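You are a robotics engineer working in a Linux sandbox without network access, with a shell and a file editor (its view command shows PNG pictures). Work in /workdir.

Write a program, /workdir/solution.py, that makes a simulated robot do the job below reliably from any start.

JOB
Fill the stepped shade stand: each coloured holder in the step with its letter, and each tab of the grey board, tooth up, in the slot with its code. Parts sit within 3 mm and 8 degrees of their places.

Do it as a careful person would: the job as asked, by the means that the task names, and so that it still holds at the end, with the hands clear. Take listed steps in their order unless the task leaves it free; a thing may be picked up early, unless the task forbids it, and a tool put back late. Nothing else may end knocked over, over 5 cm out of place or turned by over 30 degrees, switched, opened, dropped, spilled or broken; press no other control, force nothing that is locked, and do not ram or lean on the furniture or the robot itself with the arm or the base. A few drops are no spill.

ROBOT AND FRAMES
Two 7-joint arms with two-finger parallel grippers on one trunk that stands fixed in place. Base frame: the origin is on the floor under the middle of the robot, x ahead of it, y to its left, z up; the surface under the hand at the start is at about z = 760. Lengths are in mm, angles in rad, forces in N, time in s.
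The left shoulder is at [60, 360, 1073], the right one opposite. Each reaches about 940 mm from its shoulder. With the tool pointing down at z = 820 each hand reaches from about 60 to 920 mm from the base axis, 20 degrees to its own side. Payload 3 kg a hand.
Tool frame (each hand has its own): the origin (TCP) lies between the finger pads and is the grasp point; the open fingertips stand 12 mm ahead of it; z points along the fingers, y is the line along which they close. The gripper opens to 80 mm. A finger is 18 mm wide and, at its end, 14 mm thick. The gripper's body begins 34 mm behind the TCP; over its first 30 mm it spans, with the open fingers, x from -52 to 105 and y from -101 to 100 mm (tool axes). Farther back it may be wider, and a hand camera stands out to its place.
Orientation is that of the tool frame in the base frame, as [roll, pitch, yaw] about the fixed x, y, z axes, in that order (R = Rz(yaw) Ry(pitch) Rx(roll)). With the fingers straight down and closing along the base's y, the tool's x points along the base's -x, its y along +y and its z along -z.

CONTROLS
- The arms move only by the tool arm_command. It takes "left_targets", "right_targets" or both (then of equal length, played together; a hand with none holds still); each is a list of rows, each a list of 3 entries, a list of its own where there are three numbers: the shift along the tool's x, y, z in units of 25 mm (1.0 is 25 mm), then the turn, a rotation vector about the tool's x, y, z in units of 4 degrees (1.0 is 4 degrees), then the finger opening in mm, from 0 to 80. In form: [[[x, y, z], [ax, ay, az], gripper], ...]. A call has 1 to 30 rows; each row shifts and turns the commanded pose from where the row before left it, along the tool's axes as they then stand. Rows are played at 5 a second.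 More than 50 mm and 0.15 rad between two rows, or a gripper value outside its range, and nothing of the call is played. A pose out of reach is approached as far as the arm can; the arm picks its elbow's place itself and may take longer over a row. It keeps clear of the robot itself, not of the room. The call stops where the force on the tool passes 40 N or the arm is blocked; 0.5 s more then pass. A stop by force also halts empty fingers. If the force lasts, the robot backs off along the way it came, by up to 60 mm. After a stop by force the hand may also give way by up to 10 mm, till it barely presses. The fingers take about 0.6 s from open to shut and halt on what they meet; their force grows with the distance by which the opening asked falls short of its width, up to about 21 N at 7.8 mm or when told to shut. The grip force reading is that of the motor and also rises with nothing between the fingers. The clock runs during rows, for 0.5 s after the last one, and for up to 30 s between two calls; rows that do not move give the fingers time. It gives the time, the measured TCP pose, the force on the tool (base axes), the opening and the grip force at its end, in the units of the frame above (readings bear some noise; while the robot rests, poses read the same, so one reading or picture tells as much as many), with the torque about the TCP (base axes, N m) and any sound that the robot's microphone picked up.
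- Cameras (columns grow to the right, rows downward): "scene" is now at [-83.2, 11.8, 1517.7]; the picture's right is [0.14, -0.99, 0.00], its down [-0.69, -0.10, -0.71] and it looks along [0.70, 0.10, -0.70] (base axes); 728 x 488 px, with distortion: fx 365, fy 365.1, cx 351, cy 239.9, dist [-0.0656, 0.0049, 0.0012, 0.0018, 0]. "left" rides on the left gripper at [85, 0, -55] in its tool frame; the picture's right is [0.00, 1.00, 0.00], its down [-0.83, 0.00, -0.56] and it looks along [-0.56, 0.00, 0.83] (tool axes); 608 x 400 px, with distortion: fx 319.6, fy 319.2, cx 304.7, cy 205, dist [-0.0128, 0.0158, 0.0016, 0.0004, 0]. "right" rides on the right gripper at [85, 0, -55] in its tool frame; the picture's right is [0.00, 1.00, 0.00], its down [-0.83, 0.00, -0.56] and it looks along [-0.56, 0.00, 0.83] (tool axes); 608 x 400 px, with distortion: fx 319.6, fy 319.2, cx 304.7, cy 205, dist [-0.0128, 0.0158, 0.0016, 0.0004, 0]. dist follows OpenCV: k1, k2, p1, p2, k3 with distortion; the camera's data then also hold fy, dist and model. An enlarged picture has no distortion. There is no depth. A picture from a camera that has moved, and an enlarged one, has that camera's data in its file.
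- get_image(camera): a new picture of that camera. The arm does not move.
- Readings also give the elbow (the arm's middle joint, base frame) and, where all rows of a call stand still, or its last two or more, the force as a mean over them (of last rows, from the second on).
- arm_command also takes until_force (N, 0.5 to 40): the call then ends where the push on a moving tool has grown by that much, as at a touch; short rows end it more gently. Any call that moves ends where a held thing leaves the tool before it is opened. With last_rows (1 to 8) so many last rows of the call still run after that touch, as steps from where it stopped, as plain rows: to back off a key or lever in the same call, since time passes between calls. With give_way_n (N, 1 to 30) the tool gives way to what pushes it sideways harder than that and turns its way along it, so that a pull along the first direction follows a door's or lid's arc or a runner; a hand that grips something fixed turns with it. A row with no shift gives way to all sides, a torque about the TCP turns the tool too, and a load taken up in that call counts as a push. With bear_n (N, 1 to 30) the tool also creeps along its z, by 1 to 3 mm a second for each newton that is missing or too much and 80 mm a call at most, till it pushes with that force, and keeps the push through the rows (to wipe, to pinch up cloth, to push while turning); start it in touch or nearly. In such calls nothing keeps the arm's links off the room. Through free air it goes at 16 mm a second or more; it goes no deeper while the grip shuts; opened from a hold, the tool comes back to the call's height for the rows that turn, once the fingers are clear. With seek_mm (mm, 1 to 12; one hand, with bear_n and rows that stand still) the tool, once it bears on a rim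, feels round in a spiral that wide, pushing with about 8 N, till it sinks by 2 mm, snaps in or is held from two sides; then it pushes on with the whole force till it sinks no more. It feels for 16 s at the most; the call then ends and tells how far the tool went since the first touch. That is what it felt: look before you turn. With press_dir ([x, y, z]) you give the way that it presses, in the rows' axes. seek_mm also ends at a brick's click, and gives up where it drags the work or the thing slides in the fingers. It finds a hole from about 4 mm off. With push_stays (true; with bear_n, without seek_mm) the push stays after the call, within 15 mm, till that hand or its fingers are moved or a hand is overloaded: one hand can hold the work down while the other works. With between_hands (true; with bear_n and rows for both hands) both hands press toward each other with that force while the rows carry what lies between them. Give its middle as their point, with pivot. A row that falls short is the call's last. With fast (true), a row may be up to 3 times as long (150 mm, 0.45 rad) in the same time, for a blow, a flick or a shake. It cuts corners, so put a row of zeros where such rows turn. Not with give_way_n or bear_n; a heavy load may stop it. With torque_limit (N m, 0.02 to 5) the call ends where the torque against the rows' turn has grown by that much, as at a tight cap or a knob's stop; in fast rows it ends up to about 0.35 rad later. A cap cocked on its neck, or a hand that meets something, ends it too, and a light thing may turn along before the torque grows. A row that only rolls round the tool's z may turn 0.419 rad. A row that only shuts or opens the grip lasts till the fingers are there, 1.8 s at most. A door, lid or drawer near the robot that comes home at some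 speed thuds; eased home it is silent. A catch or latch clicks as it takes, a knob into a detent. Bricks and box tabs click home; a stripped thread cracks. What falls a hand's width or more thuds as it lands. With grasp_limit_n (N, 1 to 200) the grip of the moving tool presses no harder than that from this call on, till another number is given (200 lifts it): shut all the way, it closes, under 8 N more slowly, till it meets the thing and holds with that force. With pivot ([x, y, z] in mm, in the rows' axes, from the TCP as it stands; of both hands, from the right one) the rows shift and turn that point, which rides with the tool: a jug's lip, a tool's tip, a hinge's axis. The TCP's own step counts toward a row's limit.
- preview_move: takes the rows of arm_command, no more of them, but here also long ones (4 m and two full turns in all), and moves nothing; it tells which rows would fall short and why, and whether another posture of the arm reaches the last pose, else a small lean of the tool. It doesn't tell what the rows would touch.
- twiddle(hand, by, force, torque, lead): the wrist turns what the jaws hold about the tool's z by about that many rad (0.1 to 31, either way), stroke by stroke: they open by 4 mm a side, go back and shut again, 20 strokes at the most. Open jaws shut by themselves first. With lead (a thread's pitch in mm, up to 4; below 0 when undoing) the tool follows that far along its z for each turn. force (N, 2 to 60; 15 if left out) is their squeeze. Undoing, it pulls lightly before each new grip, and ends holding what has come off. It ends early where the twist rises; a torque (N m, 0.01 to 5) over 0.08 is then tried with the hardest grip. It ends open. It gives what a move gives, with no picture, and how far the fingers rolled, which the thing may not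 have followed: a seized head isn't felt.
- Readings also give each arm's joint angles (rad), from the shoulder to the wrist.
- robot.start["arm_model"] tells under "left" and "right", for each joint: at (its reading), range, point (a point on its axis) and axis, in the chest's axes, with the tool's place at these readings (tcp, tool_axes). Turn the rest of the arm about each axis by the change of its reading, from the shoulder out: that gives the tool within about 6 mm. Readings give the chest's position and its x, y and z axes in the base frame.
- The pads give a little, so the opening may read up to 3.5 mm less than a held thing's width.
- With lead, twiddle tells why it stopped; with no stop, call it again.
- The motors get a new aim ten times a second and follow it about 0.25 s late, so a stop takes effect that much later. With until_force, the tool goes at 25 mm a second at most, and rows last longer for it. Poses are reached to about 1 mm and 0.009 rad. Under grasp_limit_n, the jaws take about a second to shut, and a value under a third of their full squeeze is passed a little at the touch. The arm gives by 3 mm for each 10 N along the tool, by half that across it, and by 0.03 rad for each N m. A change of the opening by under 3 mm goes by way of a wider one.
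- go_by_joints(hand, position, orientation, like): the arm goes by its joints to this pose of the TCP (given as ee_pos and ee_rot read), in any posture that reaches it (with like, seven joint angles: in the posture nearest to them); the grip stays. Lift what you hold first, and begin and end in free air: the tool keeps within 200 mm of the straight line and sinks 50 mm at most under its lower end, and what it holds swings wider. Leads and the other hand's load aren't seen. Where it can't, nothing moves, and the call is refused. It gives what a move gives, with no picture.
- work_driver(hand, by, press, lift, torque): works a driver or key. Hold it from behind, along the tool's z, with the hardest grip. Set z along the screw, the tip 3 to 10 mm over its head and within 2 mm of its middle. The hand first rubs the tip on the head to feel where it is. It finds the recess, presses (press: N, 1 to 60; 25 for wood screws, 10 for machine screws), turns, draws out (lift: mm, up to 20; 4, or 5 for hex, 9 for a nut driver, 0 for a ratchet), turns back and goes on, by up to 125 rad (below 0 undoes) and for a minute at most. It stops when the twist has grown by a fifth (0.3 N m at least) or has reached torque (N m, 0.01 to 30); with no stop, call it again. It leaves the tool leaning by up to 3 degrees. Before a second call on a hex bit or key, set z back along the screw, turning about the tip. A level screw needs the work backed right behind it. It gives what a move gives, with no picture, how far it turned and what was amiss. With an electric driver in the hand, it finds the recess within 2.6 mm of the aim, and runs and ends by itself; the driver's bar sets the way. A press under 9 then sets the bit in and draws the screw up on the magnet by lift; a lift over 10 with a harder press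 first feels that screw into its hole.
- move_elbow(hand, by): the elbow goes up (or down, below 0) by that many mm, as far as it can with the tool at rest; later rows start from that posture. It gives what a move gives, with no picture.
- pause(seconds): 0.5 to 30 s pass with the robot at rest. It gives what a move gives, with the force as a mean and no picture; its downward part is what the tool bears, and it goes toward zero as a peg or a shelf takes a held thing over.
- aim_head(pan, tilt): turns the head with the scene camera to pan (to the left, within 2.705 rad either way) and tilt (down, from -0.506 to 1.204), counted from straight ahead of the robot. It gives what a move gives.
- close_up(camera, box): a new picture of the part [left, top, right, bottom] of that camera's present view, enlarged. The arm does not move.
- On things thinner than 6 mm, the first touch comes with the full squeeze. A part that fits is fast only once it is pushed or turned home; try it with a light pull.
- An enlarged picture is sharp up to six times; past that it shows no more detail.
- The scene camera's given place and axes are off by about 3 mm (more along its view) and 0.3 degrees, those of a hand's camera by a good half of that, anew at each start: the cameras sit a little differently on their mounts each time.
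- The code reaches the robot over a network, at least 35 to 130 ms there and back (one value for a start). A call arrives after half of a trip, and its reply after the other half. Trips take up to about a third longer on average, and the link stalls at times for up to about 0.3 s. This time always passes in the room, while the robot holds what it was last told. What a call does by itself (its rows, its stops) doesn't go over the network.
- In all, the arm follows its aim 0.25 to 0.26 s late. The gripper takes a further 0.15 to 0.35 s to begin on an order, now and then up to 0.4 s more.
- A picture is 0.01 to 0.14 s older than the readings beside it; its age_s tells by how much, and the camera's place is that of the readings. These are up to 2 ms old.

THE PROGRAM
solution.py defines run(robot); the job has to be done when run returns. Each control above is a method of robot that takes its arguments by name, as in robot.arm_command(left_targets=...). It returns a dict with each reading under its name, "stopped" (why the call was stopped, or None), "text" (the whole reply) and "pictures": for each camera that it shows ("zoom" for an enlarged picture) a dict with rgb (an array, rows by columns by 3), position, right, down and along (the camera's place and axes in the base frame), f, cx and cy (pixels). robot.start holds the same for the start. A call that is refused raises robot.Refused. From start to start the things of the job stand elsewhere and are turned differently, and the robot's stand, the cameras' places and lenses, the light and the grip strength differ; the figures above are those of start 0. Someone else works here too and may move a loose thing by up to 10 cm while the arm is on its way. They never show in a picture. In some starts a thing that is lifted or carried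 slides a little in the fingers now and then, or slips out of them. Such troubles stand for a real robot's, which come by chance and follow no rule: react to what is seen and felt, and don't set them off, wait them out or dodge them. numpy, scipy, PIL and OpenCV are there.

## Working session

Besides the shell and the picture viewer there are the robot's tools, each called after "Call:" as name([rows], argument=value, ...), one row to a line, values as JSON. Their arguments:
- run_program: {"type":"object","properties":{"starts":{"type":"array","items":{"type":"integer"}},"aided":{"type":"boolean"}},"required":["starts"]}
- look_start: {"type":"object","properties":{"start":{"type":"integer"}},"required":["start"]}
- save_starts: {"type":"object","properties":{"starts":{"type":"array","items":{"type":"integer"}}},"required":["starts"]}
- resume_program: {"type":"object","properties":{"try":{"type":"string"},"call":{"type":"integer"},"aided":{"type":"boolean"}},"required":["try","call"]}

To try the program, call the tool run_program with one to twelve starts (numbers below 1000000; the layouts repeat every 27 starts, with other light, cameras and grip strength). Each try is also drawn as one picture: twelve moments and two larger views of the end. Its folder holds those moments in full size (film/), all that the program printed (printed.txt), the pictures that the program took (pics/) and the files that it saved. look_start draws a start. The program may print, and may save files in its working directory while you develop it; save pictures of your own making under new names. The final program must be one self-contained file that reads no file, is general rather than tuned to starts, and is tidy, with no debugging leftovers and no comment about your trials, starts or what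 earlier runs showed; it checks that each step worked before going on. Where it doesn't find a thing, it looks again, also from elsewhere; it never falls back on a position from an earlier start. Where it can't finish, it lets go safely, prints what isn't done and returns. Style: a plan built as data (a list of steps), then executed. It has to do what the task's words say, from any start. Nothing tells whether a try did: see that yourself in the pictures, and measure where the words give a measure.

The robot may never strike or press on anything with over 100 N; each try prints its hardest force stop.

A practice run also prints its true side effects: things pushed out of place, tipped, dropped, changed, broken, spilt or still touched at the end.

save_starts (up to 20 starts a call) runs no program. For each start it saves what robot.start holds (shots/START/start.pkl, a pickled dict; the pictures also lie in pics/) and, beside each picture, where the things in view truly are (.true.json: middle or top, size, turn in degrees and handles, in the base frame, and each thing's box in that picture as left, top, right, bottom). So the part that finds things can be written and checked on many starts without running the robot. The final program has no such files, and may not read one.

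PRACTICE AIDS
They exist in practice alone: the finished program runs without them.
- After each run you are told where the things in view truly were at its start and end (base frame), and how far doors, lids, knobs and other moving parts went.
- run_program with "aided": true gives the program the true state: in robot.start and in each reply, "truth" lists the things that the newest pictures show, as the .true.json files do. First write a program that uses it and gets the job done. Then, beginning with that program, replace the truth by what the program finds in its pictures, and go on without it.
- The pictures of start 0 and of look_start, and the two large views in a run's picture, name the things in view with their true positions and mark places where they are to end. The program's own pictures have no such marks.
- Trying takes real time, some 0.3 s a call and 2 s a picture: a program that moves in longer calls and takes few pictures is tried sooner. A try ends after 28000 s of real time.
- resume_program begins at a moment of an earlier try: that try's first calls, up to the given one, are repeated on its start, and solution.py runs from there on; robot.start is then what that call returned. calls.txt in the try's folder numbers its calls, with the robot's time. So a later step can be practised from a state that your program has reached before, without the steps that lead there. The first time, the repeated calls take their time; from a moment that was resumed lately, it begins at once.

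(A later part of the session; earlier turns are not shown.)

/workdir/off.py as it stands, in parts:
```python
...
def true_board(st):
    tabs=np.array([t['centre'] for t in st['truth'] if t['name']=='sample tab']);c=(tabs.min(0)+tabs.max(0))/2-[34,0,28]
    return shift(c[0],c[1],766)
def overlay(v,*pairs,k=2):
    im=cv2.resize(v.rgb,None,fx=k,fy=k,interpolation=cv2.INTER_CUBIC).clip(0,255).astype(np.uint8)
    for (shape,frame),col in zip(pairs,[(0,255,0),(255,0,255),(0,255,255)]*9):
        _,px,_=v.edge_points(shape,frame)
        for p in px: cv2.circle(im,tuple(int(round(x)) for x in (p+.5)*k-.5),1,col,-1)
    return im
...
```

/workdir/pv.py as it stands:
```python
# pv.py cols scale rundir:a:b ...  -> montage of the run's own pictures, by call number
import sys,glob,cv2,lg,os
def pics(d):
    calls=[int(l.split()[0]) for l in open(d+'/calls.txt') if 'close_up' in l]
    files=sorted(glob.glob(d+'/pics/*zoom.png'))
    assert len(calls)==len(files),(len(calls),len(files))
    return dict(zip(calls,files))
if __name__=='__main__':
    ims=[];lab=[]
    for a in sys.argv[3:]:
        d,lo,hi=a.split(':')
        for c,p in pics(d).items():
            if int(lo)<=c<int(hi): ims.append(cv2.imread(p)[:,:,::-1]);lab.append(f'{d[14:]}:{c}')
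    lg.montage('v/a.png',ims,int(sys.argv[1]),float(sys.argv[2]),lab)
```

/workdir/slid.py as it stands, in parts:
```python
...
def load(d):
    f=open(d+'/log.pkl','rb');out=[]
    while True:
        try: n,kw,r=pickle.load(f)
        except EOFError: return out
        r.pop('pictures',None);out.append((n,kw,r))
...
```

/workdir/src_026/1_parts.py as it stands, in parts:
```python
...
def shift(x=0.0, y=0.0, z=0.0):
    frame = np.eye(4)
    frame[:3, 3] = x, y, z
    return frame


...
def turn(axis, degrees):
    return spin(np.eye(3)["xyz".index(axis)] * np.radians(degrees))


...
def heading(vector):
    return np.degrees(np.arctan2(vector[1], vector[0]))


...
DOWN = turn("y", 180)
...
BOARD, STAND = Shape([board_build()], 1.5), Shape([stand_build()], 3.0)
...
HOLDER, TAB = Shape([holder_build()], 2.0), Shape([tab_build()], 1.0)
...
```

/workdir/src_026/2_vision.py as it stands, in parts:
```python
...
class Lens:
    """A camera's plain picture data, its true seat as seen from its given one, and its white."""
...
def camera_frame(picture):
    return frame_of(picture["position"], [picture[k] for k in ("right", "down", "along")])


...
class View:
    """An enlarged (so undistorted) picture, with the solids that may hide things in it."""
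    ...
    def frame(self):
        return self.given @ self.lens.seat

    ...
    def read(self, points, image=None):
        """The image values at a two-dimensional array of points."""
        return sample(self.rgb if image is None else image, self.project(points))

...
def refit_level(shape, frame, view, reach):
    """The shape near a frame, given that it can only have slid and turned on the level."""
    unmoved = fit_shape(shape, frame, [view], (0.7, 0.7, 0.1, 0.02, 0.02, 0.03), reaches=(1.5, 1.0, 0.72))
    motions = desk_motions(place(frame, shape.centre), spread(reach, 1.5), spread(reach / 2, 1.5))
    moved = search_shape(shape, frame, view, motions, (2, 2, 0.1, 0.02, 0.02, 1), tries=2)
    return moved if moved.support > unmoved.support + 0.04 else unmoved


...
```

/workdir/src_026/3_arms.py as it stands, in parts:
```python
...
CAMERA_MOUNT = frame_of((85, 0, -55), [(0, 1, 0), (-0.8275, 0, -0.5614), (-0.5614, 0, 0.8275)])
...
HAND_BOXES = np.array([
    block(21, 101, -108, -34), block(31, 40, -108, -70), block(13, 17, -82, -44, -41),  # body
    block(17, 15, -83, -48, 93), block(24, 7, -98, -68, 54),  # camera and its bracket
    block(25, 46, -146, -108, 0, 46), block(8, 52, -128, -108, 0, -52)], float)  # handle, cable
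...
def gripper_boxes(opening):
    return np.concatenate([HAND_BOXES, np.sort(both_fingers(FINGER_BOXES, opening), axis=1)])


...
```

View /workdir/v/a.png

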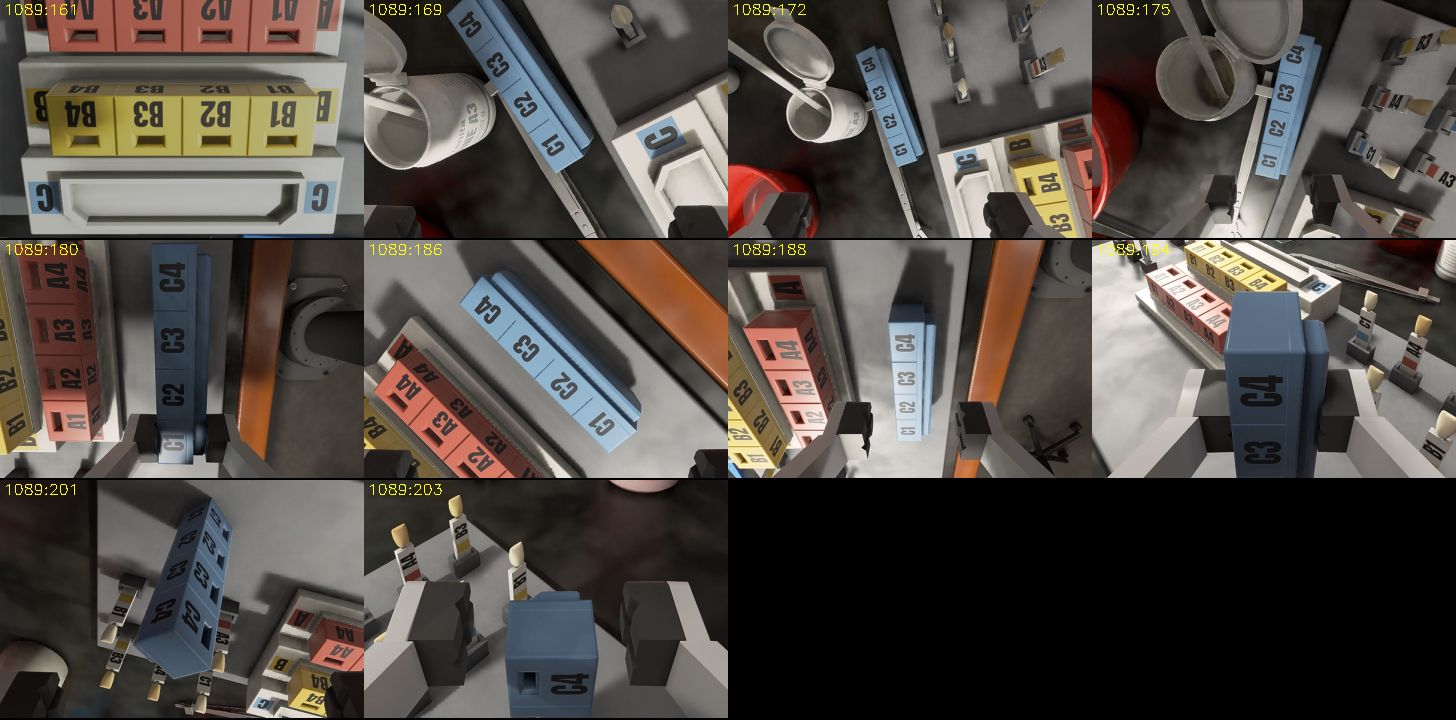

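View /workdir/v/b.png

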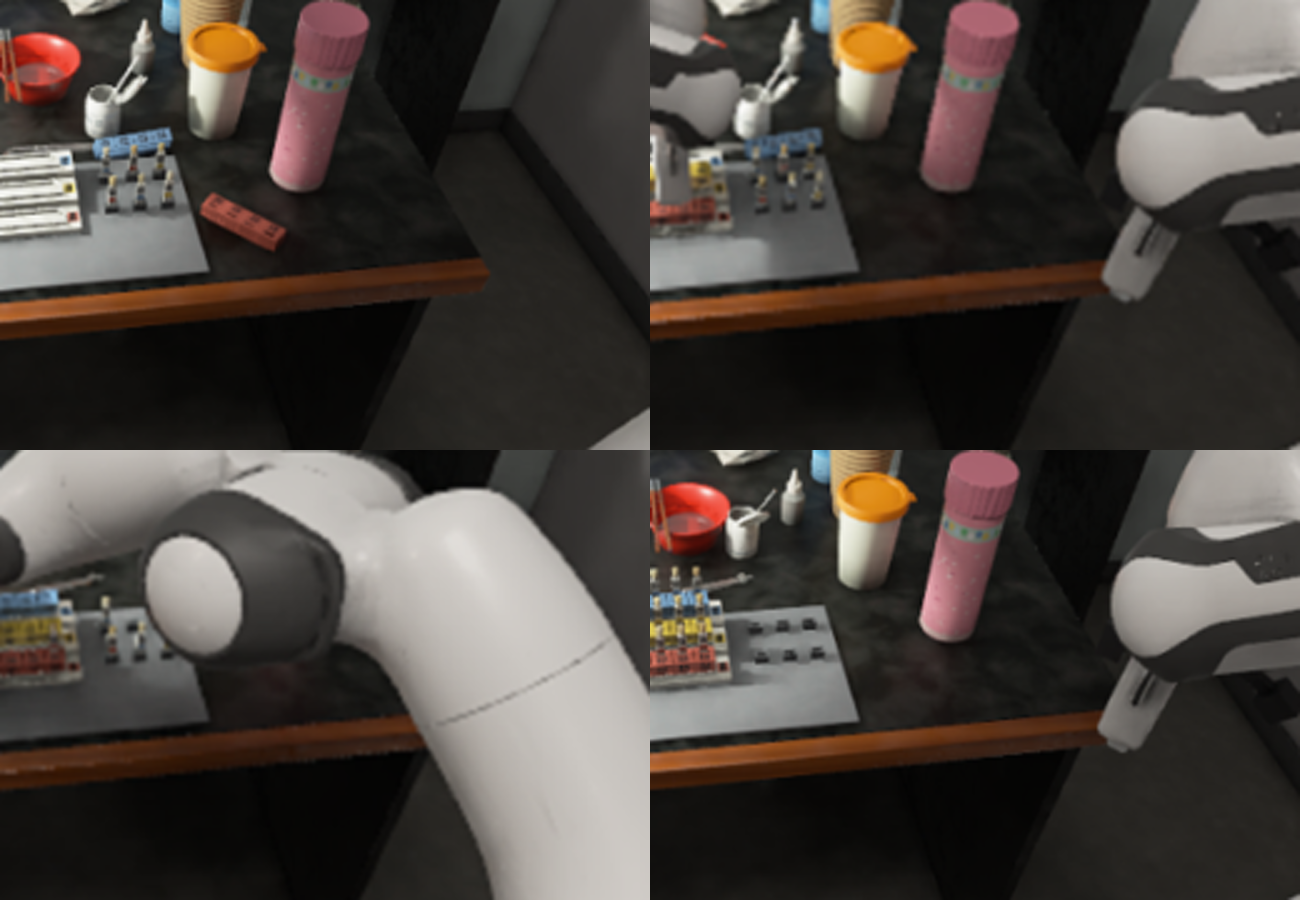

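```bash
cd /workdir && sed -n 305,326p runs/027_start4008/calls.txt | cut -c1-220; python3 pv.py 2 1.15 runs/027_start4008:308:326
```

```text
305 604.8 s arm_command
306 606.0 s arm_command
307 607.5 s arm_command
308 610.2 s arm_command
309 610.4 s close_up
310 614.4 s arm_command
311 614.5 s close_up
312 617.4 s arm_command
313 618.5 s arm_command
314 620.1 s arm_command
315 621.4 s move_elbow
316 624.2 s arm_command
317 624.3 s close_up
318 625.6 s arm_command
319 626.6 s arm_command
320 627.7 s arm_command
321 629.9 s arm_command
322 631.1 s arm_command
323 632.7 s arm_command
324 637.2 s arm_command
325 637.4 s close_up
326 639.7 s arm_command
```

View /workdir/v/a.png

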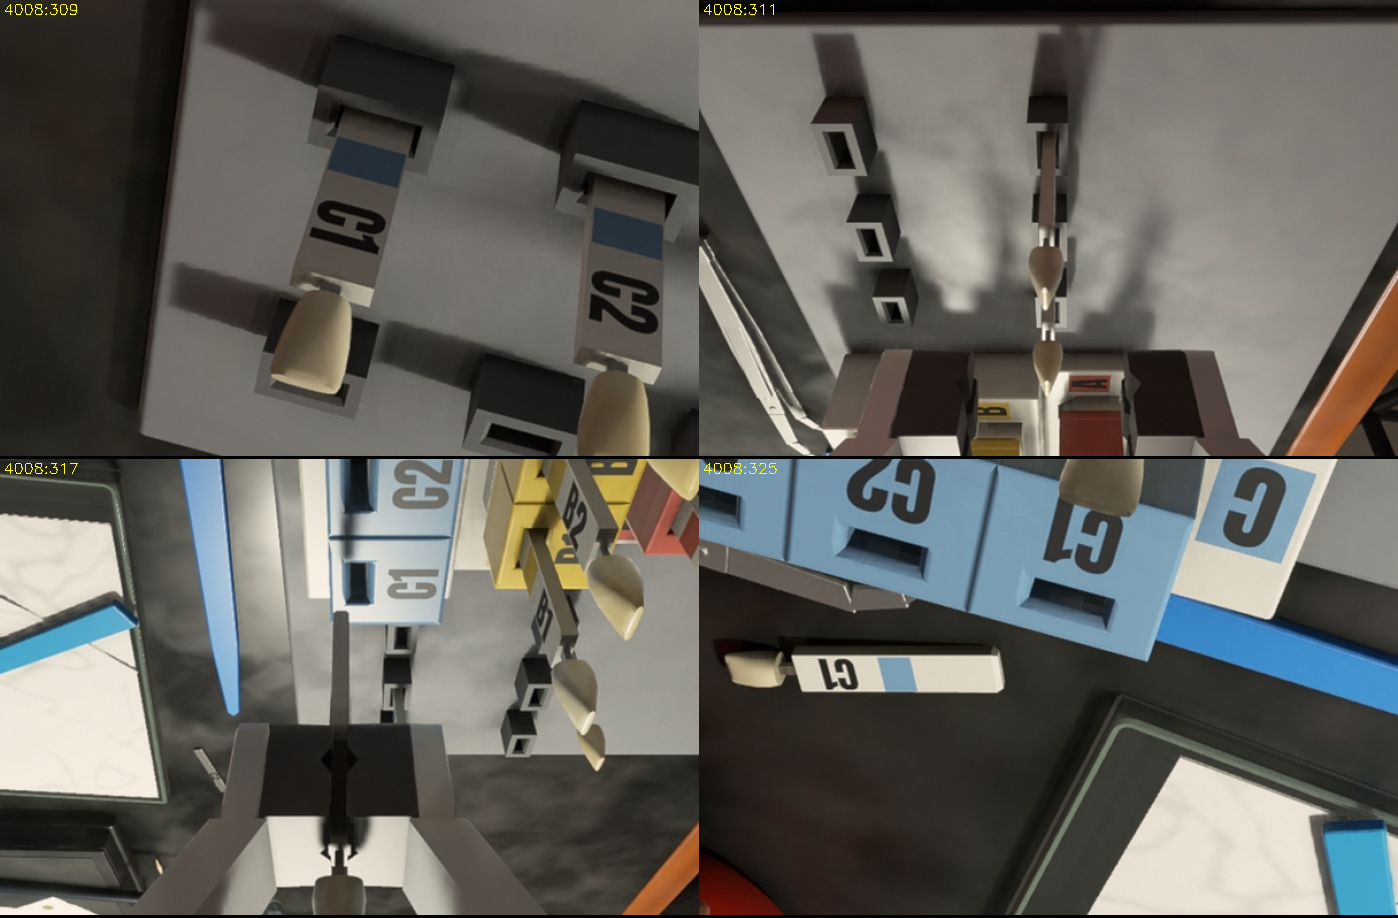

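```bash
cd /workdir && sed -n 1,330p src/2_vision.py
```

```text
# ---------------------------------------------------------------------------- pictures

class Lens:
    """A camera's plain picture data, its true seat as seen from its given one, and its white."""

    def __init__(self, picture):
        self.size = np.array(picture["rgb"].shape[1::-1])
        self.focal, self.middle = picture["f"], np.array([picture["cx"], picture["cy"]])
        self.seat, self.white = np.eye(4), np.ones(3)

    def box_around(self, camera, points):
        """The part of the camera's view that holds the points, in its own proportions."""
        if points is None:
            return [0, 0, *self.size.tolist()]
        local = place(inv(camera), points)
        pixels = local[:, :2] / np.maximum(local[:, 2:], 10) * self.focal + self.middle
        low, high = np.clip(pixels.min(0), 0, self.size), np.clip(pixels.max(0), 0, self.size)
        half = self.size / 2 * np.clip(((high - low + 8) / self.size).max(), 1 / 6, 1)
        middle = np.clip((low + high) / 2, half, self.size - half)
        return [int(value) for value in np.r_[middle - half, middle + half]]


def camera_frame(picture):
    return frame_of(picture["position"], [picture[k] for k in ("right", "down", "along")])


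def blocked(points, eye, solids):
    """Which points are hidden from the eye by any of the (frame, boxes) solids."""
    hidden = np.zeros(len(points), bool)
    for frame, boxes in solids:
        local = place(inv(frame), points)
        rays = place(inv(frame), eye) - local + 1e-9
        rays /= norm(rays, axis=1, keepdims=True)
        a = (boxes[:, None, 0] + 0.3 - local) / rays
        b = (boxes[:, None, 1] - 0.3 - local) / rays
        hidden |= (np.maximum(a, b).min(2) > np.maximum(np.minimum(a, b).max(2), 0.5)).any(0)
    return hidden


class View:
    """An enlarged (so undistorted) picture, with the solids that may hide things in it."""

    def __init__(self, picture, lens, given, solids=()):
        self.rgb = picture["rgb"].astype(np.float32)
        self.tone = cv2.GaussianBlur(16 * np.sqrt(self.rgb + 12), (0, 0), 0.7)
        self.given, self.lens, self.solids = given, lens, list(solids)
        self.focal, self.middle = picture["f"], np.array([picture["cx"], picture["cy"]])

    @property
    def frame(self):
        return self.given @ self.lens.seat

    @property
    def eye(self):
        return self.frame[:3, 3]

    def project(self, points):
        local = place(inv(self.frame), points)
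        return local[..., :2] / np.maximum(local[..., 2:], 1) * self.focal + self.middle

    def pixels_per_mm(self, point):
        return self.focal / norm(point - self.eye)

    def inside(self, pixels, margin=4):
        size = np.array(self.rgb.shape[1::-1])
        return ((pixels > margin) & (pixels < size - 1 - margin)).all(-1)

    def shows(self, points, solids=()):
        seen = self.inside(self.project(points))
        seen[seen] = ~blocked(points[seen], self.eye, self.solids + list(solids))
        return seen

    def covered(self):
        """Which pixels are taken up by the solids, or nearly so."""
        mask = np.zeros(self.rgb.shape[:2], np.uint8)
        for frame, boxes in self.solids:
            for box in boxes:
                corners = self.project(place(frame, corners_of(box)))
                cv2.fillConvexPoly(mask, cv2.convexHull(np.int32(corners)), 1)
        return cv2.dilate(mask, np.ones((19, 19))) > 0

    def read(self, points, image=None):
        """The image values at a two-dimensional array of points."""
        return sample(self.rgb if image is None else image, self.project(points))

    def edge_points(self, shape, frame):
        """The shape's visible edge points, their pixels and the edges' directions there."""
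        points = place(frame, shape.points)
        pixels = self.project(points)
        along = self.project(points + shape.tangents @ frame[:3, :3].T) - pixels
        length = norm(along, axis=1)
        seen = self.shows(points, [(frame, shape.boxes)])
        seen &= length > 0.25 * self.pixels_per_mm(frame[:3, 3])
        return points[seen], pixels[seen], along[seen] / length[seen, None]


def sample(image, pixels):
    pixels = pixels.astype(np.float32)
    return cv2.remap(image, pixels[..., 0], pixels[..., 1], cv2.INTER_LINEAR,
                     borderMode=cv2.BORDER_REPLICATE)


def disc(radius):
    return cv2.getStructuringElement(cv2.MORPH_ELLIPSE, (2 * radius + 1,) * 2)


def across(along):
    return np.c_[-along[:, 1], along[:, 0]]


# ---------------------------------------------------------------------------- fitting shapes

Fit = namedtuple("Fit", "frame support")
EDGE_CONTRAST = 4.0
AIMING_ERROR = 0.0015


def nearest_edges(view, pixels, along, reach):
    """How far across each edge point the picture shows an edge (NaN where it shows none)."""
    steps = np.arange(-reach - 1, reach + 1.01, 0.5)
    lines = pixels[:, None] + steps[None, :, None] * across(along)[:, None]
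    profile = np.mean([sample(view.tone, lines + k * along[:, None]) for k in range(-2, 3)], 0)
    slope, steps = norm(profile[:, 2:] - profile[:, :-2], axis=2), steps[2:-2]
    before, here, after = slope[:, :-2], slope[:, 1:-1], slope[:, 2:]
    peaks = (here >= after) & (here > before) & (here > EDGE_CONTRAST)
    merit = peaks * np.sqrt(here) * np.exp(-(steps / reach) ** 2)
    best = np.arange(len(pixels)), merit.argmax(1)
    bend = np.minimum((before - 2 * here + after)[best], -1e-6)
    return np.where(peaks[best], steps[best[1]] + 0.25 * (before - after)[best] / bend, np.nan)


def fit_shape(shape, frame, views, doubt, reaches=(2.0, 1.2, 0.8)):
    """Moves the shape onto the edges in the views; support is the share of edges then found.

    doubt says how far it may move: mm along and degrees about its own axes. reaches are the
    search distances of the rounds, in mm.
    """
    doubt = np.r_[doubt[:3], np.radians(doubt[3:])]
    moved = np.zeros(6)
    for reach in np.repeat(reaches, 2):
        normal, pull = np.diag(doubt ** -2.0), -moved / doubt ** 2
        hits = []
        for view in views:
            points, pixels, along = view.edge_points(shape, frame)
            if len(points) < 4:
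                continue
            scale = view.pixels_per_mm(place(frame, shape.centre))
            window = max(2.0, reach * scale)
            miss = nearest_edges(view, pixels, along, window)
            hits.append(abs(miss) < max(1.0, 0.45 * scale))
            found = ~np.isnan(miss)
            points, miss, normals = points[found], miss[found], across(along[found])
            local = place(inv(view.frame), points)
            in_camera = np.c_[normals, -(normals * local[:, :2]).sum(1) / local[:, 2]]
            in_part = (in_camera * view.focal / local[:, 2:]) @ view.frame[:3, :3].T @ frame[:3, :3]
            rows = np.c_[in_part, np.cross(place(inv(frame), points) - shape.centre, in_part)]
            weight = 1 / (1 + (3 * miss / window) ** 2) ** 2 / max(1.0, len(points) / 60)
            normal += rows.T @ (rows * weight[:, None])
            pull += rows.T @ (miss * weight)
        if not hits:
            return Fit(frame, 0.0)
        step = np.linalg.solve(normal, pull)
        moved += step
        frame = frame @ about(shape.centre, motion_of(step))
    return Fit(frame, np.concatenate(hits).mean())


def search_shape(shape, frame, view, motions, doubt, blur=0.8, tries=4):
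    """Tries the frame moved by each of the motions, and fits the shape from the best few."""
    points, _, along = view.edge_points(shape, frame)
    if len(points) < 4:
        return Fit(frame, 0.0)
    every = max(1, len(points) // 200)
    points, (x, y) = points[::every], along[::every].T
    sigma = max(0.8, round(2 * blur * view.pixels_per_mm(place(frame, shape.centre))) / 2)
    merit = []
    for batch in batches(motions, 500):
        pixels = view.project(place_all(batch, points))
        xx, xy, yy = np.moveaxis(sample(edge_field(view, sigma), pixels), -1, 0)
        merit.append((((xx - yy) * (y * y - x * x) - 4 * xy * x * y) * view.inside(pixels)).sum(1))
    merit, fits = np.concatenate(merit), []
    marks = view.project(place_all(motions, points[::max(1, len(points) // 12)]))
    for _ in range(tries):
        best = merit.argmax()
        fits.append(fit_shape(shape, motions[best] @ frame, [view], doubt, blur * np.array((2.2, 1.4, 0.9))))
        merit[norm(marks - marks[best], axis=2).mean(1) < 2 * sigma] = -np.inf
    return max(fits, key=lambda fit: fit.support)


@functools.lru_cache(maxsize=2)
def edge_field(view, sigma):
    """The blurred directions of a picture's edges, with weak and strong ones counting alike."""
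    dx, dy = (cv2.Sobel(view.tone, cv2.CV_32F, *order) / 8 for order in ((1, 0), (0, 1)))
    field = np.dstack([(dx * dx).sum(2), (dx * dy).sum(2), (dy * dy).sum(2)])
    field /= (field[..., 0] + field[..., 2] + (1.5 * EDGE_CONTRAST) ** 2)[..., None]
    return cv2.GaussianBlur(field, (0, 0), sigma)


def desk_motions(centre, slides, yaws=(0,), lifts=(0,)):
    """All combinations of shifts along the desk, turns about the centre, and lifts."""
    turns = [about(centre, turn("z", yaw)) for yaw in yaws]
    shifts = [shift(*xyz) for xyz in itertools.product(slides, slides, lifts)]
    return (np.array(shifts)[:, None] @ np.array(turns)[None]).reshape(-1, 4, 4)


# ---------------------------------------------------------------------------- colour and print

HUES = {"A": 5.0, "B": 52.0, "C": 208.0}


def colourfulness(rgb, white, letter):
    """How much each pixel looks like the colour that goes with a letter, from 0 to 1."""
    hue, saturation, value = np.moveaxis(
        cv2.cvtColor((rgb / white * white.mean()).astype(np.float32), cv2.COLOR_RGB2HSV), -1, 0)
    off = abs((hue - HUES[letter] + 180) % 360 - 180)
    width, palest, deepest = {"A": (13, 0.3, 0.8), "B": (14, 0.1, 1.1), "C": (18, 0.14, 0.7)}[letter]
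    return (np.clip((width - off) / 5, 0, 1) * np.clip((saturation - palest) / 0.1, 0, 1)
            * np.clip((deepest - saturation) / 0.1 + 0.5, 0, 1) * np.clip(value / 15 - 1.5, 0, 1))


def colour_letter_costs(colour, white):
    """How far a colour's hue lies from that of each letter, in degrees."""
    hue = cv2.cvtColor(np.float32([[colour / white]]), cv2.COLOR_RGB2HSV)[0, 0, 0]
    return np.array([abs((hue - HUES[letter] + 180) % 360 - 180) for letter in LETTERS])


def likeness(a, b):
    a, b = a - a.mean(), b - b.mean()
    return float((a * b).sum() / (norm(a) * norm(b) + 1e-6))


def facing(view, frame, face):
    """The cosine of the angle at which the camera sees a face."""
    ray = view.eye - place(frame, face.middle)
    return frame[:3, :3] @ np.cross(face.right, face.up) @ ray / norm(ray)


def print_match(letter, frame, view):
    """How well the holder's print, and its blank faces, agree with the view; 1 is best."""
    total = weights = 0.0
    for face, ink in HOLDER_FACES[letter]:
        weight = facing(view, frame, face)
        points = place(frame, face_points(face))
        seen = view.shows(points[::2, ::2].reshape(-1, 3)) if weight > 0.25 else np.zeros(1)
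        if seen.mean() < 0.2:
            continue
        blur = PRINT_SCALE * max(0.4, 0.8 / view.pixels_per_mm(frame[:3, 3]))
        shade, ink = (
            (cv2.GaussianBlur(image, (0, 0), blur) - cv2.GaussianBlur(image, (0, 0), 20))[::2, ::2]
            .ravel()[seen] for image in (np.log(view.read(points).mean(2) + 8), ink))
        match = likeness(-shade, ink) if ink.any() else 0.7 - min(1.2, shade.std() / 0.12)
        total += match * weight * seen.sum()
        weights += weight * seen.sum()
    return total / weights if weights else 0.4


def code_matches(frame, view):
    """How well a tab's print and colour band agree with each of the codes."""
    side = 1 if facing(view, frame, tab_face(1, TAB_CODE_Z, 15)) > 0 else -1
    wide = tab_face(side, TAB_CODE_Z, 17)._replace(height=13)
    dark = -view.read(place(frame, face_points(wide))).mean(2)
    band = tab_face(side, np.mean(TAB_BAND), 4)._replace(height=6)
    colour = np.median(view.read(place(frame, face_points(band))).reshape(-1, 3), 0)
    hue_cost = dict(zip(LETTERS, np.minimum(colour_letter_costs(colour, view.lens.white) / 100, 0.3)))
    return np.array([
        cv2.matchTemplate(dark, cv2.GaussianBlur(TAB_INK[code], (0, 0), 1.2),
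                          cv2.TM_CCOEFF_NORMED).max() - hue_cost[code[0]] for code in CODES])


# ---------------------------------------------------------------------------- searching the desk

class Chart:
    """A grid over the desk, onto which pictures are laid flat."""

    def __init__(self, middle, half_x, half_y, step):
        self.step = step
        self.xy = np.stack(np.meshgrid(middle[0] + spread(half_x, step),
                                       middle[1] + spread(half_y, step), indexing="ij"), -1)

    def at(self, z):
        return np.dstack([self.xy, np.full(self.xy.shape[:2], z)])

    def cells(self, points):
        return np.rint((points[..., :2] - self.xy[0, 0]) / self.step).astype(np.int32)

    def value(self, image, points, outside):
        """The image's values under the points."""
        i, j = np.moveaxis(self.cells(points), -1, 0)
        within = (i >= 0) & (j >= 0) & (i < image.shape[0]) & (j < image.shape[1])
        return np.where(within, image[i * within, j * within], outside)

    def oblong(self, yaw, half, size, offset=0.0):
        """A turned rectangle, drawn on a small square of the grid."""
        x, y = np.meshgrid(*[spread(size, self.step)] * 2, indexing="ij")
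        c, s = np.cos(np.radians(yaw)), np.sin(np.radians(yaw))
        return np.float32((abs(c * x + s * y - offset) <= half[0]) & (abs(c * y - s * x) <= half[1]))

    def peaks(self, merits, yaws, count, apart):
        """The best (merit, x, y, yaw) of one merit image per yaw, no two close together."""
        best, which = np.max(merits, 0), np.argmax(merits, 0)
        found = []
        for _ in range(count):
            cell = np.unravel_index(best.argmax(), best.shape)
            found.append((best[cell], *self.xy[cell], yaws[which[cell]]))
            best[norm(self.xy - self.xy[cell], axis=2) < apart] = -np.inf
        return found


def mean_under(image, mask):
    return cv2.filter2D(image, -1, mask / mask.sum())


BOARD_GUESSES = 3


def guess_board(view):
    """Likely frames of the board: a grey oblong on the dark desk, with a white one on it."""
    chart = Chart((700, 0), 420, 640, 5.0)
    light = view.read(chart.at(DESK_Z + 14), cv2.GaussianBlur(np.log(view.rgb.min(2) + 25), (0, 0), 1))
    yaws = spread(45, 3)
    merits = []
    for yaw in yaws:
        window = chart.oblong(yaw, np.add(BOARD_HALF, 28), 270)
        pattern = chart.oblong(yaw, BOARD_HALF, 270) + chart.oblong(yaw, (62, 68), 270, STEPS[1][0])
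        pattern = (pattern - pattern.sum() / window.sum()) * window
        variance = mean_under(light ** 2, window) - mean_under(light, window) ** 2
        merits.append(cv2.filter2D(light, -1, pattern / norm(pattern))
                      / np.sqrt(window.sum() * (np.maximum(variance, 0) + 0.05)))
    return [shift(x, y, DESK_Z + BOARD_THICKNESS) @ turn("z", yaw)
            for _, x, y, yaw in chart.peaks(merits, yaws, BOARD_GUESSES, 80)]
```

```bash
cd /workdir && cat replay.py | head -60; cat off.py | head -50; cat snap2.py | head -50; ls runs/027_start4008/pics | head -8; ls runs/027_start4008/pics | wc -l
```

```text
# replay.py rundir [solution file]: feeds the logged replies to the program again
import sys,os,time,resource,pickle,cv2,threading,collections
d=os.path.abspath(sys.argv[1]);src=open(sys.argv[2] if len(sys.argv)>2 else d+'/solution.py').read();F=open(d+'/log.pkl','rb')
class Done(BaseException): pass
def nxt():
    try: n,kw,r=pickle.load(F)
    except EOFError: raise Done('end')
    if r.get('pictures'): r['pictures']={k:dict(p,rgb=cv2.imdecode(p['rgb'],1)) for k,p in r['pictures'].items()}
    return n,kw,r
class R:
    class Refused(Exception): pass
    start=nxt()[2];k=0
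    def __getattr__(s,name):
        def call(**kw):
            s.k+=1;n,_,r=nxt()
            if n!=name: raise Done(f'diverged at {s.k}: {name} for {n}')
            if 'refused' in r: raise s.Refused(r['refused'])
            return r
        return call
os.makedirs('/tmp/replay',exist_ok=True);os.chdir('/tmp/replay');open('notes.txt','w').close()
g={'__name__':'solution'};exec(compile(src,'solution.py','exec'),g);t=time.time()
peak=collections.Counter();spent=collections.Counter();main=threading.get_ident()
def sampler():
    while True:
        while f:
            if f.f_code.co_filename=='solution.py': names.append(f.f_code.co_name)
            f=f.f_back
        for n in set(names): peak[n]=max(peak[n],rss);spent[n]+=1
threading.Thread(target=sampler,daemon=True).start()
print('base',resource.getrusage(resource.RUSAGE_SELF).ru_maxrss//1024)
try: g['run'](R())
except Done as e: print('done',e)
print(time.time()-t,'s, max rss',resource.getrusage(resource.RUSAGE_SELF).ru_maxrss//1024)
print([(n,v,spent[n]//100) for n,v in peak.most_common(60) if spent[n]>50])
import pickle,json,time,glob,lg,sys
exec(''.join(open(p).read() for p in sorted(glob.glob('src/[0-9]*.py'))))
def note(*a): pass
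np.set_printoptions(suppress=True,precision=2,linewidth=170)
def views_of(d):
    L=lg.load(d);st=L[0][2]
    lens={k:Lens(st['pictures'][k]) for k in ('scene','left','right')}
    V={k:[] for k in lens};last=st;A={}
    for i,(n,kw,r) in enumerate(L):
        if 'left_ee_pos' in r: last=r
        if n=='close_up' and 'pictures' in r:
            k=kw['camera'];sol=[];P=None
            if k!='scene':
                P=shift(*last[k+'_ee_pos']);P[:3,:3]=Rotation.from_euler('xyz',last[k+'_ee_rot']).as_matrix();sol=[(P,gripper_boxes(last[k+'_gripper_width'])[len(HAND_BOXES):])]
            v=View(r['pictures']['zoom'],lens[k],camera_frame(r['pictures']['zoom']) if P is None else P@CAMERA_MOUNT,sol);v.tool=P;v.call=i;v.truth=r.get('truth');V[k].append(v);A[i]=v
    V['all']=A
    return st,lens,V
def true_board(st):
    tabs=np.array([t['centre'] for t in st['truth'] if t['name']=='sample tab']);c=(tabs.min(0)+tabs.max(0))/2-[34,0,28]
    return shift(c[0],c[1],766)
def overlay(v,*pairs,k=2):
    im=cv2.resize(v.rgb,None,fx=k,fy=k,interpolation=cv2.INTER_CUBIC).clip(0,255).astype(np.uint8)
    for (shape,frame),col in zip(pairs,[(0,255,0),(255,0,255),(0,255,255)]*9):
        _,px,_=v.edge_points(shape,frame)
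        for p in px: cv2.circle(im,tuple(int(round(x)) for x in (p+.5)*k-.5),1,col,-1)
    return im
def view_from(d):
    L=Lens(dict(rgb=d['rgb'],f=d['f'],cx=d['c'][0],cy=d['c'][1]));L.seat=d['seat'];L.white=d['white']
    return View(dict(rgb=d['rgb'],f=d['f'],cx=d['c'][0],cy=d['c'][1]),L,d['given'],d['solids'])
def restore(name):
    S=pickle.load(open(f'exp/snap_{name}.pkl','rb'))
    class R: start=S['start'];Refused=KeyError
    j=Job(R());j.board.frame,j.stand.frame=S['board'],S['stand'];j.chart=Chart(S['mid'],400,620,1.0)
    class V: pass
    for f,c in S['scans']: v=V();v.frame=f;j.scans.append((v,c))
    j.draw_map()
    for a in j.arms: a.lens.seat,a.lens.white=S['lens'][a.side]
    for l,h in j.holders.items(): j.homes[h]=Berth(j.stand,S['steps'][l],6.)
    for p in j.parts:
        p.frame,b=S['parts'][p.name];p.berth=None if b is None else j.homes[p] if b=='home' else j.sockets[b]
    return j
# snap2.py rundir call [call...]: replays and saves the state at the first legs_to at or after each call
import sys
calls=sorted(map(int,sys.argv[2:]));del sys.argv[2:]
exec(open('replay.py').read().split("peak=")[0])
old=g['Handler'].legs_to
def legs_to(job,part,goal):
    if g['_DEV'].n>=calls[0]:
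        fr=lambda p:(p.frame,'home' if p.berth is not None and p.berth is job.homes[p] else job.sockets.index(p.berth) if p.berth in job.sockets else None)
        pickle.dump(dict(start=R.start,board=job.board.frame,stand=job.stand.frame,mid=job.chart.xy.mean((0,1)),scans=[(v.frame,c) for v,c in job.scans],
          lens={a.side:(a.lens.seat,a.lens.white) for a in job.arms},parts={p.name:fr(p) for p in job.parts},steps={l:job.homes[h].local for l,h in job.holders.items()}),open('/workdir/exp/snap_'+os.path.basename(d)+'_%d.pkl'%calls.pop(0),'wb'))
        if not calls: raise Done('saved')
    return old(job,part,goal)
g['Handler'].legs_to=legs_to
try: g['run'](R())
except Done as e: print(d,e,time.time()-t)
000_left.json
000_left.png
000_right.json
000_right.png
000_scene.json
000_scene.png
004_zoom.json
004_zoom.png
220
```

```bash
cd /workdir && sed -n 330,420p src/2_vision.py; python3 - <<'E'
import pv,json
P=pv.pics('runs/027_start4008')
print(P[317]);print(open(P[317].replace('.png','.json')).read())
E
```

```text
            for _, x, y, yaw in chart.peaks(merits, yaws, BOARD_GUESSES, 80)]


def fit_board(guess, view):
    """The board near a guess, as far as one view from afar can tell."""
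    motions = desk_motions(guess[:3, 3], spread(69, 3), spread(20, 2))
    return search_shape(BOARD_WITH_STAND, guess, view, motions, (10, 10, 0.1, 0.01, 0.01, 3), blur=1.6, tries=6)


def refit_board(board, view):
    """The board as one close view shows it, starting from a frame that is nearly right."""
    motions = desk_motions(board[:3, 3], spread(18, 1.5), lifts=spread(4, 2))
    return search_shape(BOARD_WITH_STAND, board, view, motions, (4, 4, 4, 0.5, 0.5, 1))


def calibrate(board, views):
    """The board frame on which the views agree; their cameras' seats are corrected to it."""
    lenses = list({id(view.lens): view.lens for view in views}.values())
    doubt = np.array([20, 20, 0.7, 0.001, 0.001, 0.05] + [1.5, 1.5, 2, 0.003, 0.003, 0.003] * len(lenses))
    sightings = []
    for view in views:
        fit = refit_board(board, view)
        if fit.support > 0.6:
            points, pixels, _ = view.edge_points(BOARD_WITH_STAND, fit.frame)
            sightings.append((view, place(inv(fit.frame), points[::8]), pixels[::8]))
    if any(sum(view.lens is lens for view, _, _ in sightings) < 3 for lens in lenses):
        raise Trouble("the hand cameras did not see the stand well enough")

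    def misses(values):
        """The values and the views' errors, each in units of what is to be expected."""
        motions = [motion_of(six) for six in (values * doubt).reshape(-1, 6)]
        for lens, seat in zip(lenses, motions[1:]):
            lens.seat = seat
        return np.concatenate([values] + [
            (view.project(place(board @ motions[0], points)) - pixels).ravel()
            / (AIMING_ERROR * view.focal * np.sqrt(len(points) / 4)) for view, points, pixels in sightings])

    values = least_squares(misses, np.zeros(len(doubt)), loss="soft_l1").x
    if norm(misses(values)) > 12:
        raise Trouble("the views of the stand do not agree")
    note("calibrated", len(sightings), norm(misses(values)), values * doubt)
    return board @ motion_of((values * doubt)[:6])


def board_white(views, board):
    """The colour that the grey board has in the views of one camera, leaving out what is overexposed."""
    points = place(board, [[(x, y, 0) for y in spread(190, 10) for x in (-85, -65, -45, -25, 90)]])
    solids = [(board, BOARD_WITH_STAND.boxes)]
    colours = np.vstack([view.read(points)[0, view.shows(points[0], solids)] for view in views])
    brightest = colours.max(1)
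    return np.median(colours[brightest <= max(235, np.percentile(brightest, 25))], 0)


def patch_costs(view, board, x, z):
    """How far the colour of a step's letter patches lies from that of each letter."""
    rims = [[(x + dx, y + dy, z) for dx in spread(6, 1) for dy in (-5, 5)] for y in (-LETTER_PATCH_Y, LETTER_PATCH_Y)]
    colours = view.read(place(board, rims)).reshape(-1, 3)
    vivid = colours[np.argsort(np.ptp(colours / view.lens.white, axis=1))[-16:]]
    return colour_letter_costs(vivid.mean(0), view.lens.white)


def step_letters(views, board):
    """The letter of each step, from the front one back."""
    costs = np.median([[patch_costs(view, board, x, z) for x, z in STEPS] for view in views], 0)
    rows, columns = linear_sum_assignment(costs)
    if costs[rows, columns].max() > 25:
        raise Trouble("the letters of the steps are not clear")
    return [LETTERS[k] for k in columns]


def guess_holder(letter, views, chart):
    """Likely places (merit, x, y, yaw) of a holder: bars of its colour and size."""
    points = chart.at(DESK_Z + 18)
    colour, seen = np.zeros((2, *points.shape[:2]), np.float32)
    for view in views:
        image = cv2.morphologyEx(colourfulness(view.rgb, view.lens.white, letter), cv2.MORPH_CLOSE, np.ones((3, 3)))
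        weight = view.inside(view.project(points)) * view.read(points, np.float32(~view.covered()))
        colour += weight * view.read(points, image)
        seen += weight
    colour /= np.maximum(seen, 1)
    yaws = np.arange(0, 180, 6)
    merits = [mean_under(colour, chart.oblong(yaw, (12, 48), 90))
              - 1.5 * mean_under(colour, chart.oblong(yaw, (38, 78), 90) - chart.oblong(yaw, (25, 63), 90))
              for yaw in yaws]
    return [peak for peak in chart.peaks(merits, yaws, 3, 60) if peak[0] > 0.2]


# How a holder can lie: its roll about its long axis, and the height of its middle.
HOLDER_RESTS = [(0, 12.0), (90, 12.0), (-90, 12.0), (180, 12.0), (59, 13.4), (-59, 13.4)]
HOLDER_DOUBT = (5, 5, 5, 8, 6, 6)

runs/027_start4008/pics/358_zoom.png
{"position": [768.9, -94.6, 912.1], "right": [-1.0, 0.0013, -0.0002], "down": [0.0009, 0.7488, 0.6629], "along": [0.001, 0.6629, -0.7488], "f": 536.1, "cx": 304.5, "cy": 69.3, "age_s": 0.021}
```

```bash
cd /workdir && sed -n 420,480p src/2_vision.py; cat > t78.py <<'E'
from off import *
import pv
from PIL import Image
P=pv.pics('runs/027_start4008')
def view(c):
    j=json.load(open(P[c].replace('.png','.json')));j['rgb']=np.array(Image.open(P[c]).convert('RGB'))
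    return View(j,Lens(j),camera_frame(j))
for c in sorted(P):
    if 280<c<330: 
        v=view(c);print(c,v.eye,v.frame[:3,2])
E
python3 t78.py; grep -h '"tab holder"' -A3 shots/12/*scene*.true.json 2>/dev/null | head -5; ls shots | head -30
```

```text
def refit_holder(letter, frame, view, reach=6.0):
    """The holder near a frame; the support counts its edges and its print alike."""
    motions = desk_motions(place(frame, HOLDER.centre), spread(reach, 1.5), spread(reach, 3), (-4, 0, 4))
    fit = search_shape(HOLDER, frame, view, motions, HOLDER_DOUBT, blur=1.0, tries=2)
    return Fit(fit.frame, (fit.support + print_match(letter, fit.frame, view)) / 2)


def fit_holder(letter, guesses, view):
    """The holder near one of the guesses (x, y, ground, yaw), whichever way it lies there."""
    fits = []
    for (roll, height), (x, y, ground, yaw), flip in itertools.product(HOLDER_RESTS, guesses, (0, 180)):
        frame = shift(x, y, ground + height) @ turn("z", yaw + flip) @ turn("y", roll)
        fits.append(refit_holder(letter, frame @ shift(*-HOLDER.centre), view, reach=12))
        if fits[-1].support > 0.8:
            break
    fits.sort(key=lambda fit: -fit.support)
    note("rests", [round(float(f.support), 2) for f in fits[:6]], len(fits))
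    for fit in fits[:3]:
        for pitch in (0, -7, 7):
            fits.append(refit_holder(letter, fit.frame @ about(HOLDER.centre, turn("x", pitch)), view, reach=4.5))
    return max(fits, key=lambda fit: fit.support)


def refit_level(shape, frame, view, reach):
    """The shape near a frame, given that it can only have slid and turned on the level."""
    unmoved = fit_shape(shape, frame, [view], (0.7, 0.7, 0.1, 0.02, 0.02, 0.03), reaches=(1.5, 1.0, 0.72))
    motions = desk_motions(place(frame, shape.centre), spread(reach, 1.5), spread(reach / 2, 1.5))
    moved = search_shape(shape, frame, view, motions, (2, 2, 0.1, 0.02, 0.02, 1), tries=2)
    return moved if moved.support > unmoved.support + 0.04 else unmoved


def find_level(shape, frame, view):
    """The shape within a hand's breadth of a frame, on the same level."""
    motions = desk_motions(place(frame, shape.centre), spread(108, 6), spread(40, 5))
    rough = search_shape(shape, frame, view, motions, (6, 6, 0.1, 0.02, 0.02, 4), blur=3.0, tries=6)
    return max((refit_level(shape, start, view, 7.5) for start in (frame, rough.frame)), key=lambda fit: fit.support)


# ---------------------------------------------------------------------------- finding a fallen tab

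BAND_TINTS = {"A": (0.8, -0.35, -0.45), "B": (0.5, 0.3, -0.8), "C": (-0.72, 0.05, 0.68)}
BAND_MIDDLE = np.array([-TAB_HALF[0], 0, np.mean(TAB_BAND)])
TAB_TURNS = np.array([turn("z", yaw) @ turn("y", 90 - pitch) @ turn("z", roll) @ shift(*-BAND_MIDDLE)
                      for pitch in (0, 25, -25, 50, 70, 90) for roll in spread(90, 30)
                      for yaw in range(0, 360, 10) if pitch < 90 or roll == 0])
CODE_FACE = tab_face(-1, TAB_CODE_Z, 15)._replace(height=9)
CODE_SPOTS = face_points(CODE_FACE)[1::3, 1::3].reshape(-1, 3)
BAND_SPOTS = np.array([BAND_MIDDLE + (0, y, z + dz) for z in (0, -7.5, 7.5) for y in (-3, 0, 3) for dz in (-2, 0, 2)])
CODE_INK = {code: cv2.GaussianBlur(printed(CODE_FACE, [(code, 0, 0)], 8.6), (0, 0), 1.8)[1::3, 1::3].ravel()
            for code in CODES}
ANY_CODE = np.linalg.qr(np.c_[np.ones(len(CODE_SPOTS)), CODE_SPOTS[:, 1:], np.mean(list(CODE_INK.values()), 0)])[0]


def tint(view, letter):
    """How strongly each pixel leans toward the colour that goes with a letter, from 0 to 1."""
    white = np.float32(view.lens.white / view.lens.white.mean())
    hue = np.log(cv2.GaussianBlur(view.rgb, (0, 0), 1) / white + 15)
    hue -= hue.mean(2, keepdims=True)
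    toward = hue @ np.float32(BAND_TINTS[letter])
282 [699.9 228.2 892. ] [ 0.   -0.67 -0.74]
289 [728.7  13.4 903. ] [-0.   -0.67 -0.74]
295 [619.2 -76.3 951.2] [ 0.66 -0.   -0.75]
298 [ 681.9 -147.9  930.8] [ 0.33  0.   -0.94]
303 [ 633.2 -216.   909.6] [ 0.33 -0.   -0.94]
309 [ 587.3 -215.   918.8] [ 0.66 -0.   -0.75]
311 [ 695.8 -307.1  890.9] [ 0.01  0.66 -0.75]
317 [768.9 -94.6 912.1] [ 0.    0.66 -0.75]
325 [654.5  -4.2 960.1] [ 0.66  0.   -0.75]
327 [654.5  -3.3 960. ] [ 0.66 -0.   -0.75]
329 [630.7 -31.8 963.2] [ 0.59  0.12 -0.8 ]
0
1
10
11
12
13
14
15
16
17
18
19
2
20
21
22
23
24
25
26
27
28
29
3
4
5
54
6
7
8
```

```bash
cd /workdir && cat >> t78.py <<'E'
v=view(317)
S=pickle.load(open('shots/12/start.pkl','rb'))
import glob
T=json.load(open(glob.glob('shots/12/pics/*scene.true.json')[0]))
st={'truth':T if isinstance(T,list) else T['things']}
B=true_board(st);print(B[:3,3])
B=shift(round(B[0,3],-1),round(B[1,3],-1),766)
H=B@shift(70,0,32)
tool=v.given@inv(CAMERA_MOUNT);print(tool)
v.solids=[(tool,gripper_boxes(3)[len(HAND_BOXES):]),(B,STAND.boxes),(B@shift(32,0,21),HOLDER.boxes),(tool@inv(shift(z=37.5)@turn('z',90)@DOWN),TAB.boxes)]
for dx in range(-6,8):
    f=refit_level(HOLDER,shift(dx)@H,v,4.5);print(dx,round(f.support,2),(f.frame-H)[:3,3],heading(f.frame[:,0]))
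f=refit_level(HOLDER,H,v,4.5)
cv2.imwrite('v/a.png',overlay(v,(HOLDER,f.frame))[:,:,::-1])
E
python3 t78.py | tail -22
```

```text
325 [654.5  -4.2 960.1] [ 0.66  0.   -0.75]
327 [654.5  -3.3 960. ] [ 0.66 -0.   -0.75]
329 [630.7 -31.8 963.2] [ 0.59  0.12 -0.8 ]
[690. -40. 766.]
[[ -0.    -1.     0.   769.03]
 [ -0.99   0.     0.13  -3.25]
 [ -0.13  -0.    -0.99 868.45]
 [  0.     0.     0.     1.  ]]
-6 0.62 [-1.17 -0.1  -0.  ] -3.0549332496015382
-5 0.88 [ 0.46  0.06 -0.  ] -1.5991853292413634
-4 0.85 [0.69 0.28 0.  ] -1.1301255718469743
-3 0.86 [ 1.66  0.33 -0.  ] 0.5330256782228966
-2 0.86 [ 1.01  0.33 -0.02] 0.11887249815592431
-1 0.85 [0.69 0.28 0.  ] -1.1301255718469743
0 0.86 [ 1.66  0.33 -0.  ] 0.5330256782228966
1 0.87 [ 0.93  0.32 -0.03] 0.00021905589375349925
2 0.84 [ 1.61  0.33 -0.02] 0.0005981230984503076
3 0.86 [ 1.66  0.33 -0.  ] 0.5330256782228966
4 0.87 [ 0.95 -0.66 -0.02] 0.0583675178021694
5 0.85 [0.69 0.28 0.  ] -1.1301255718469743
6 0.86 [ 1.66  0.33 -0.  ] 0.5330256782228966
7 0.88 [ 2.   -0.59  0.01] 1.5768801369038343
```

View /workdir/v/a.png

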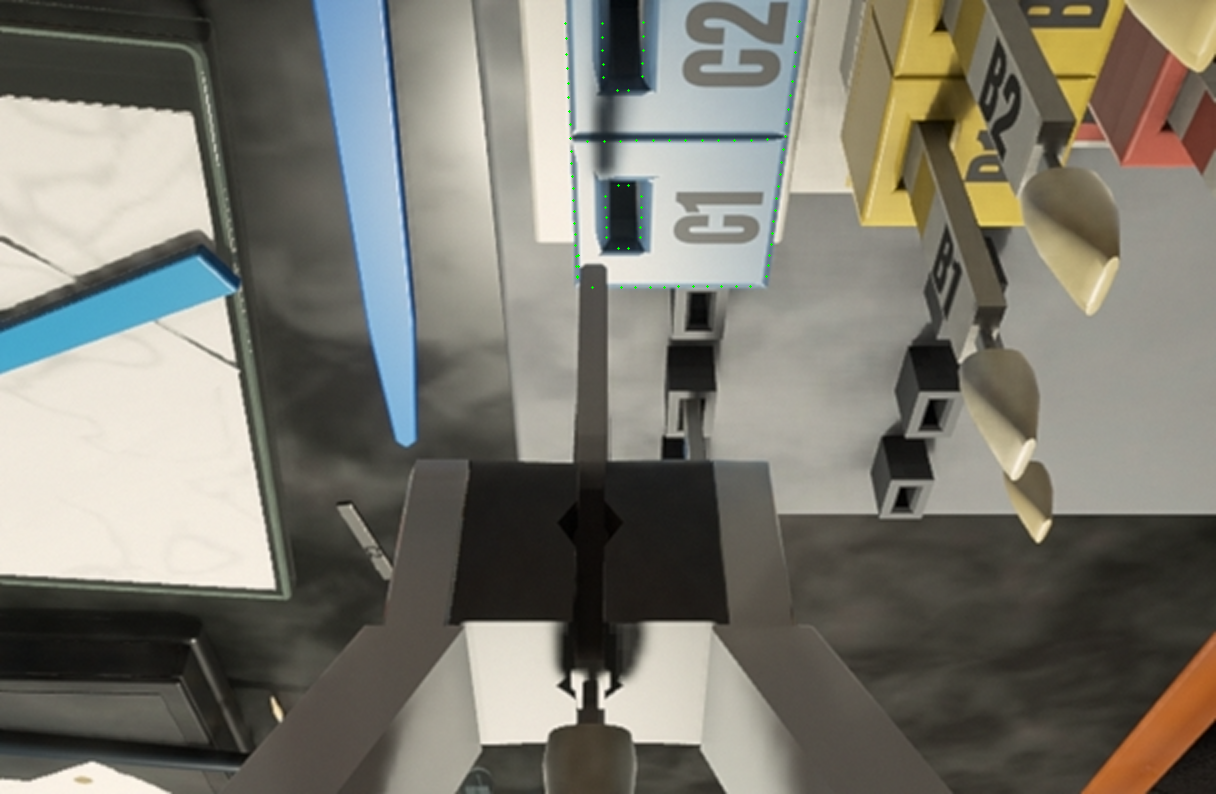

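```bash
cd /workdir && for d in runs/027_*; do echo == $d; uniq -c $d/printed.txt | head -12; done; sed -n 270,308p runs/027_start4008/calls.txt | awk '{printf "%s:%s(%.1f) ", $1,substr($4,1,5),$2-p; p=$2}'
```

```text
== runs/027_start10016
      1 tab B2: something is in the way of the fingers
      1 All holders and tabs are in their places.
== runs/027_start1089
      1 All holders and tabs are in their places.
== runs/027_start2000
      3 put a tab into holder C: tab C1 is nowhere to be seen
      1 Not in place: tab C1
== runs/027_start3003
      1 holder B: holder B is not properly between the fingers
      1 All holders and tabs are in their places.
== runs/027_start4008
     12 put a tab into holder C: no hand has room to take tab C1 to its place
      1 Not in place: tab C1
== runs/027_start5011
      1 All holders and tabs are in their places.
== runs/027_start6013
      1 All holders and tabs are in their places.
== runs/027_start7013
      1 All holders and tabs are in their places.
== runs/027_start8015
      1 All holders and tabs are in their places.
== runs/027_start9015
      1 All holders and tabs are in their places.
270:arm_c(535.4) 271:arm_c(1.7) 272:arm_c(2.2) 273:close(0.2) 274:arm_c(1.6) 275:arm_c(1.0) 276:arm_c(2.4) 277:arm_c(1.0) 278:arm_c(1.5) 279:arm_c(4.3) 280:close(0.1) 281:arm_c(4.4) 282:close(0.1) 283:arm_c(3.0) 284:arm_c(1.0) 285:arm_c(1.1) 286:arm_c(1.2) 287:arm_c(1.7) 288:arm_c(2.5) 289:close(0.2) 290:arm_c(1.3) 291:arm_c(2.1) 292:arm_c(1.2) 293:arm_c(1.5) 294:arm_c(4.5) 295:close(0.1) 296:arm_c(9.8) 297:arm_c(5.6) 298:close(0.1) 299:arm_c(2.8) 300:arm_c(1.3) 301:arm_c(1.6) 302:arm_c(2.7) 303:close(0.1) 304:arm_c(1.7) 305:arm_c(1.8) 306:arm_c(1.2) 307:arm_c(1.5) 308:arm_c(2.7) 
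```

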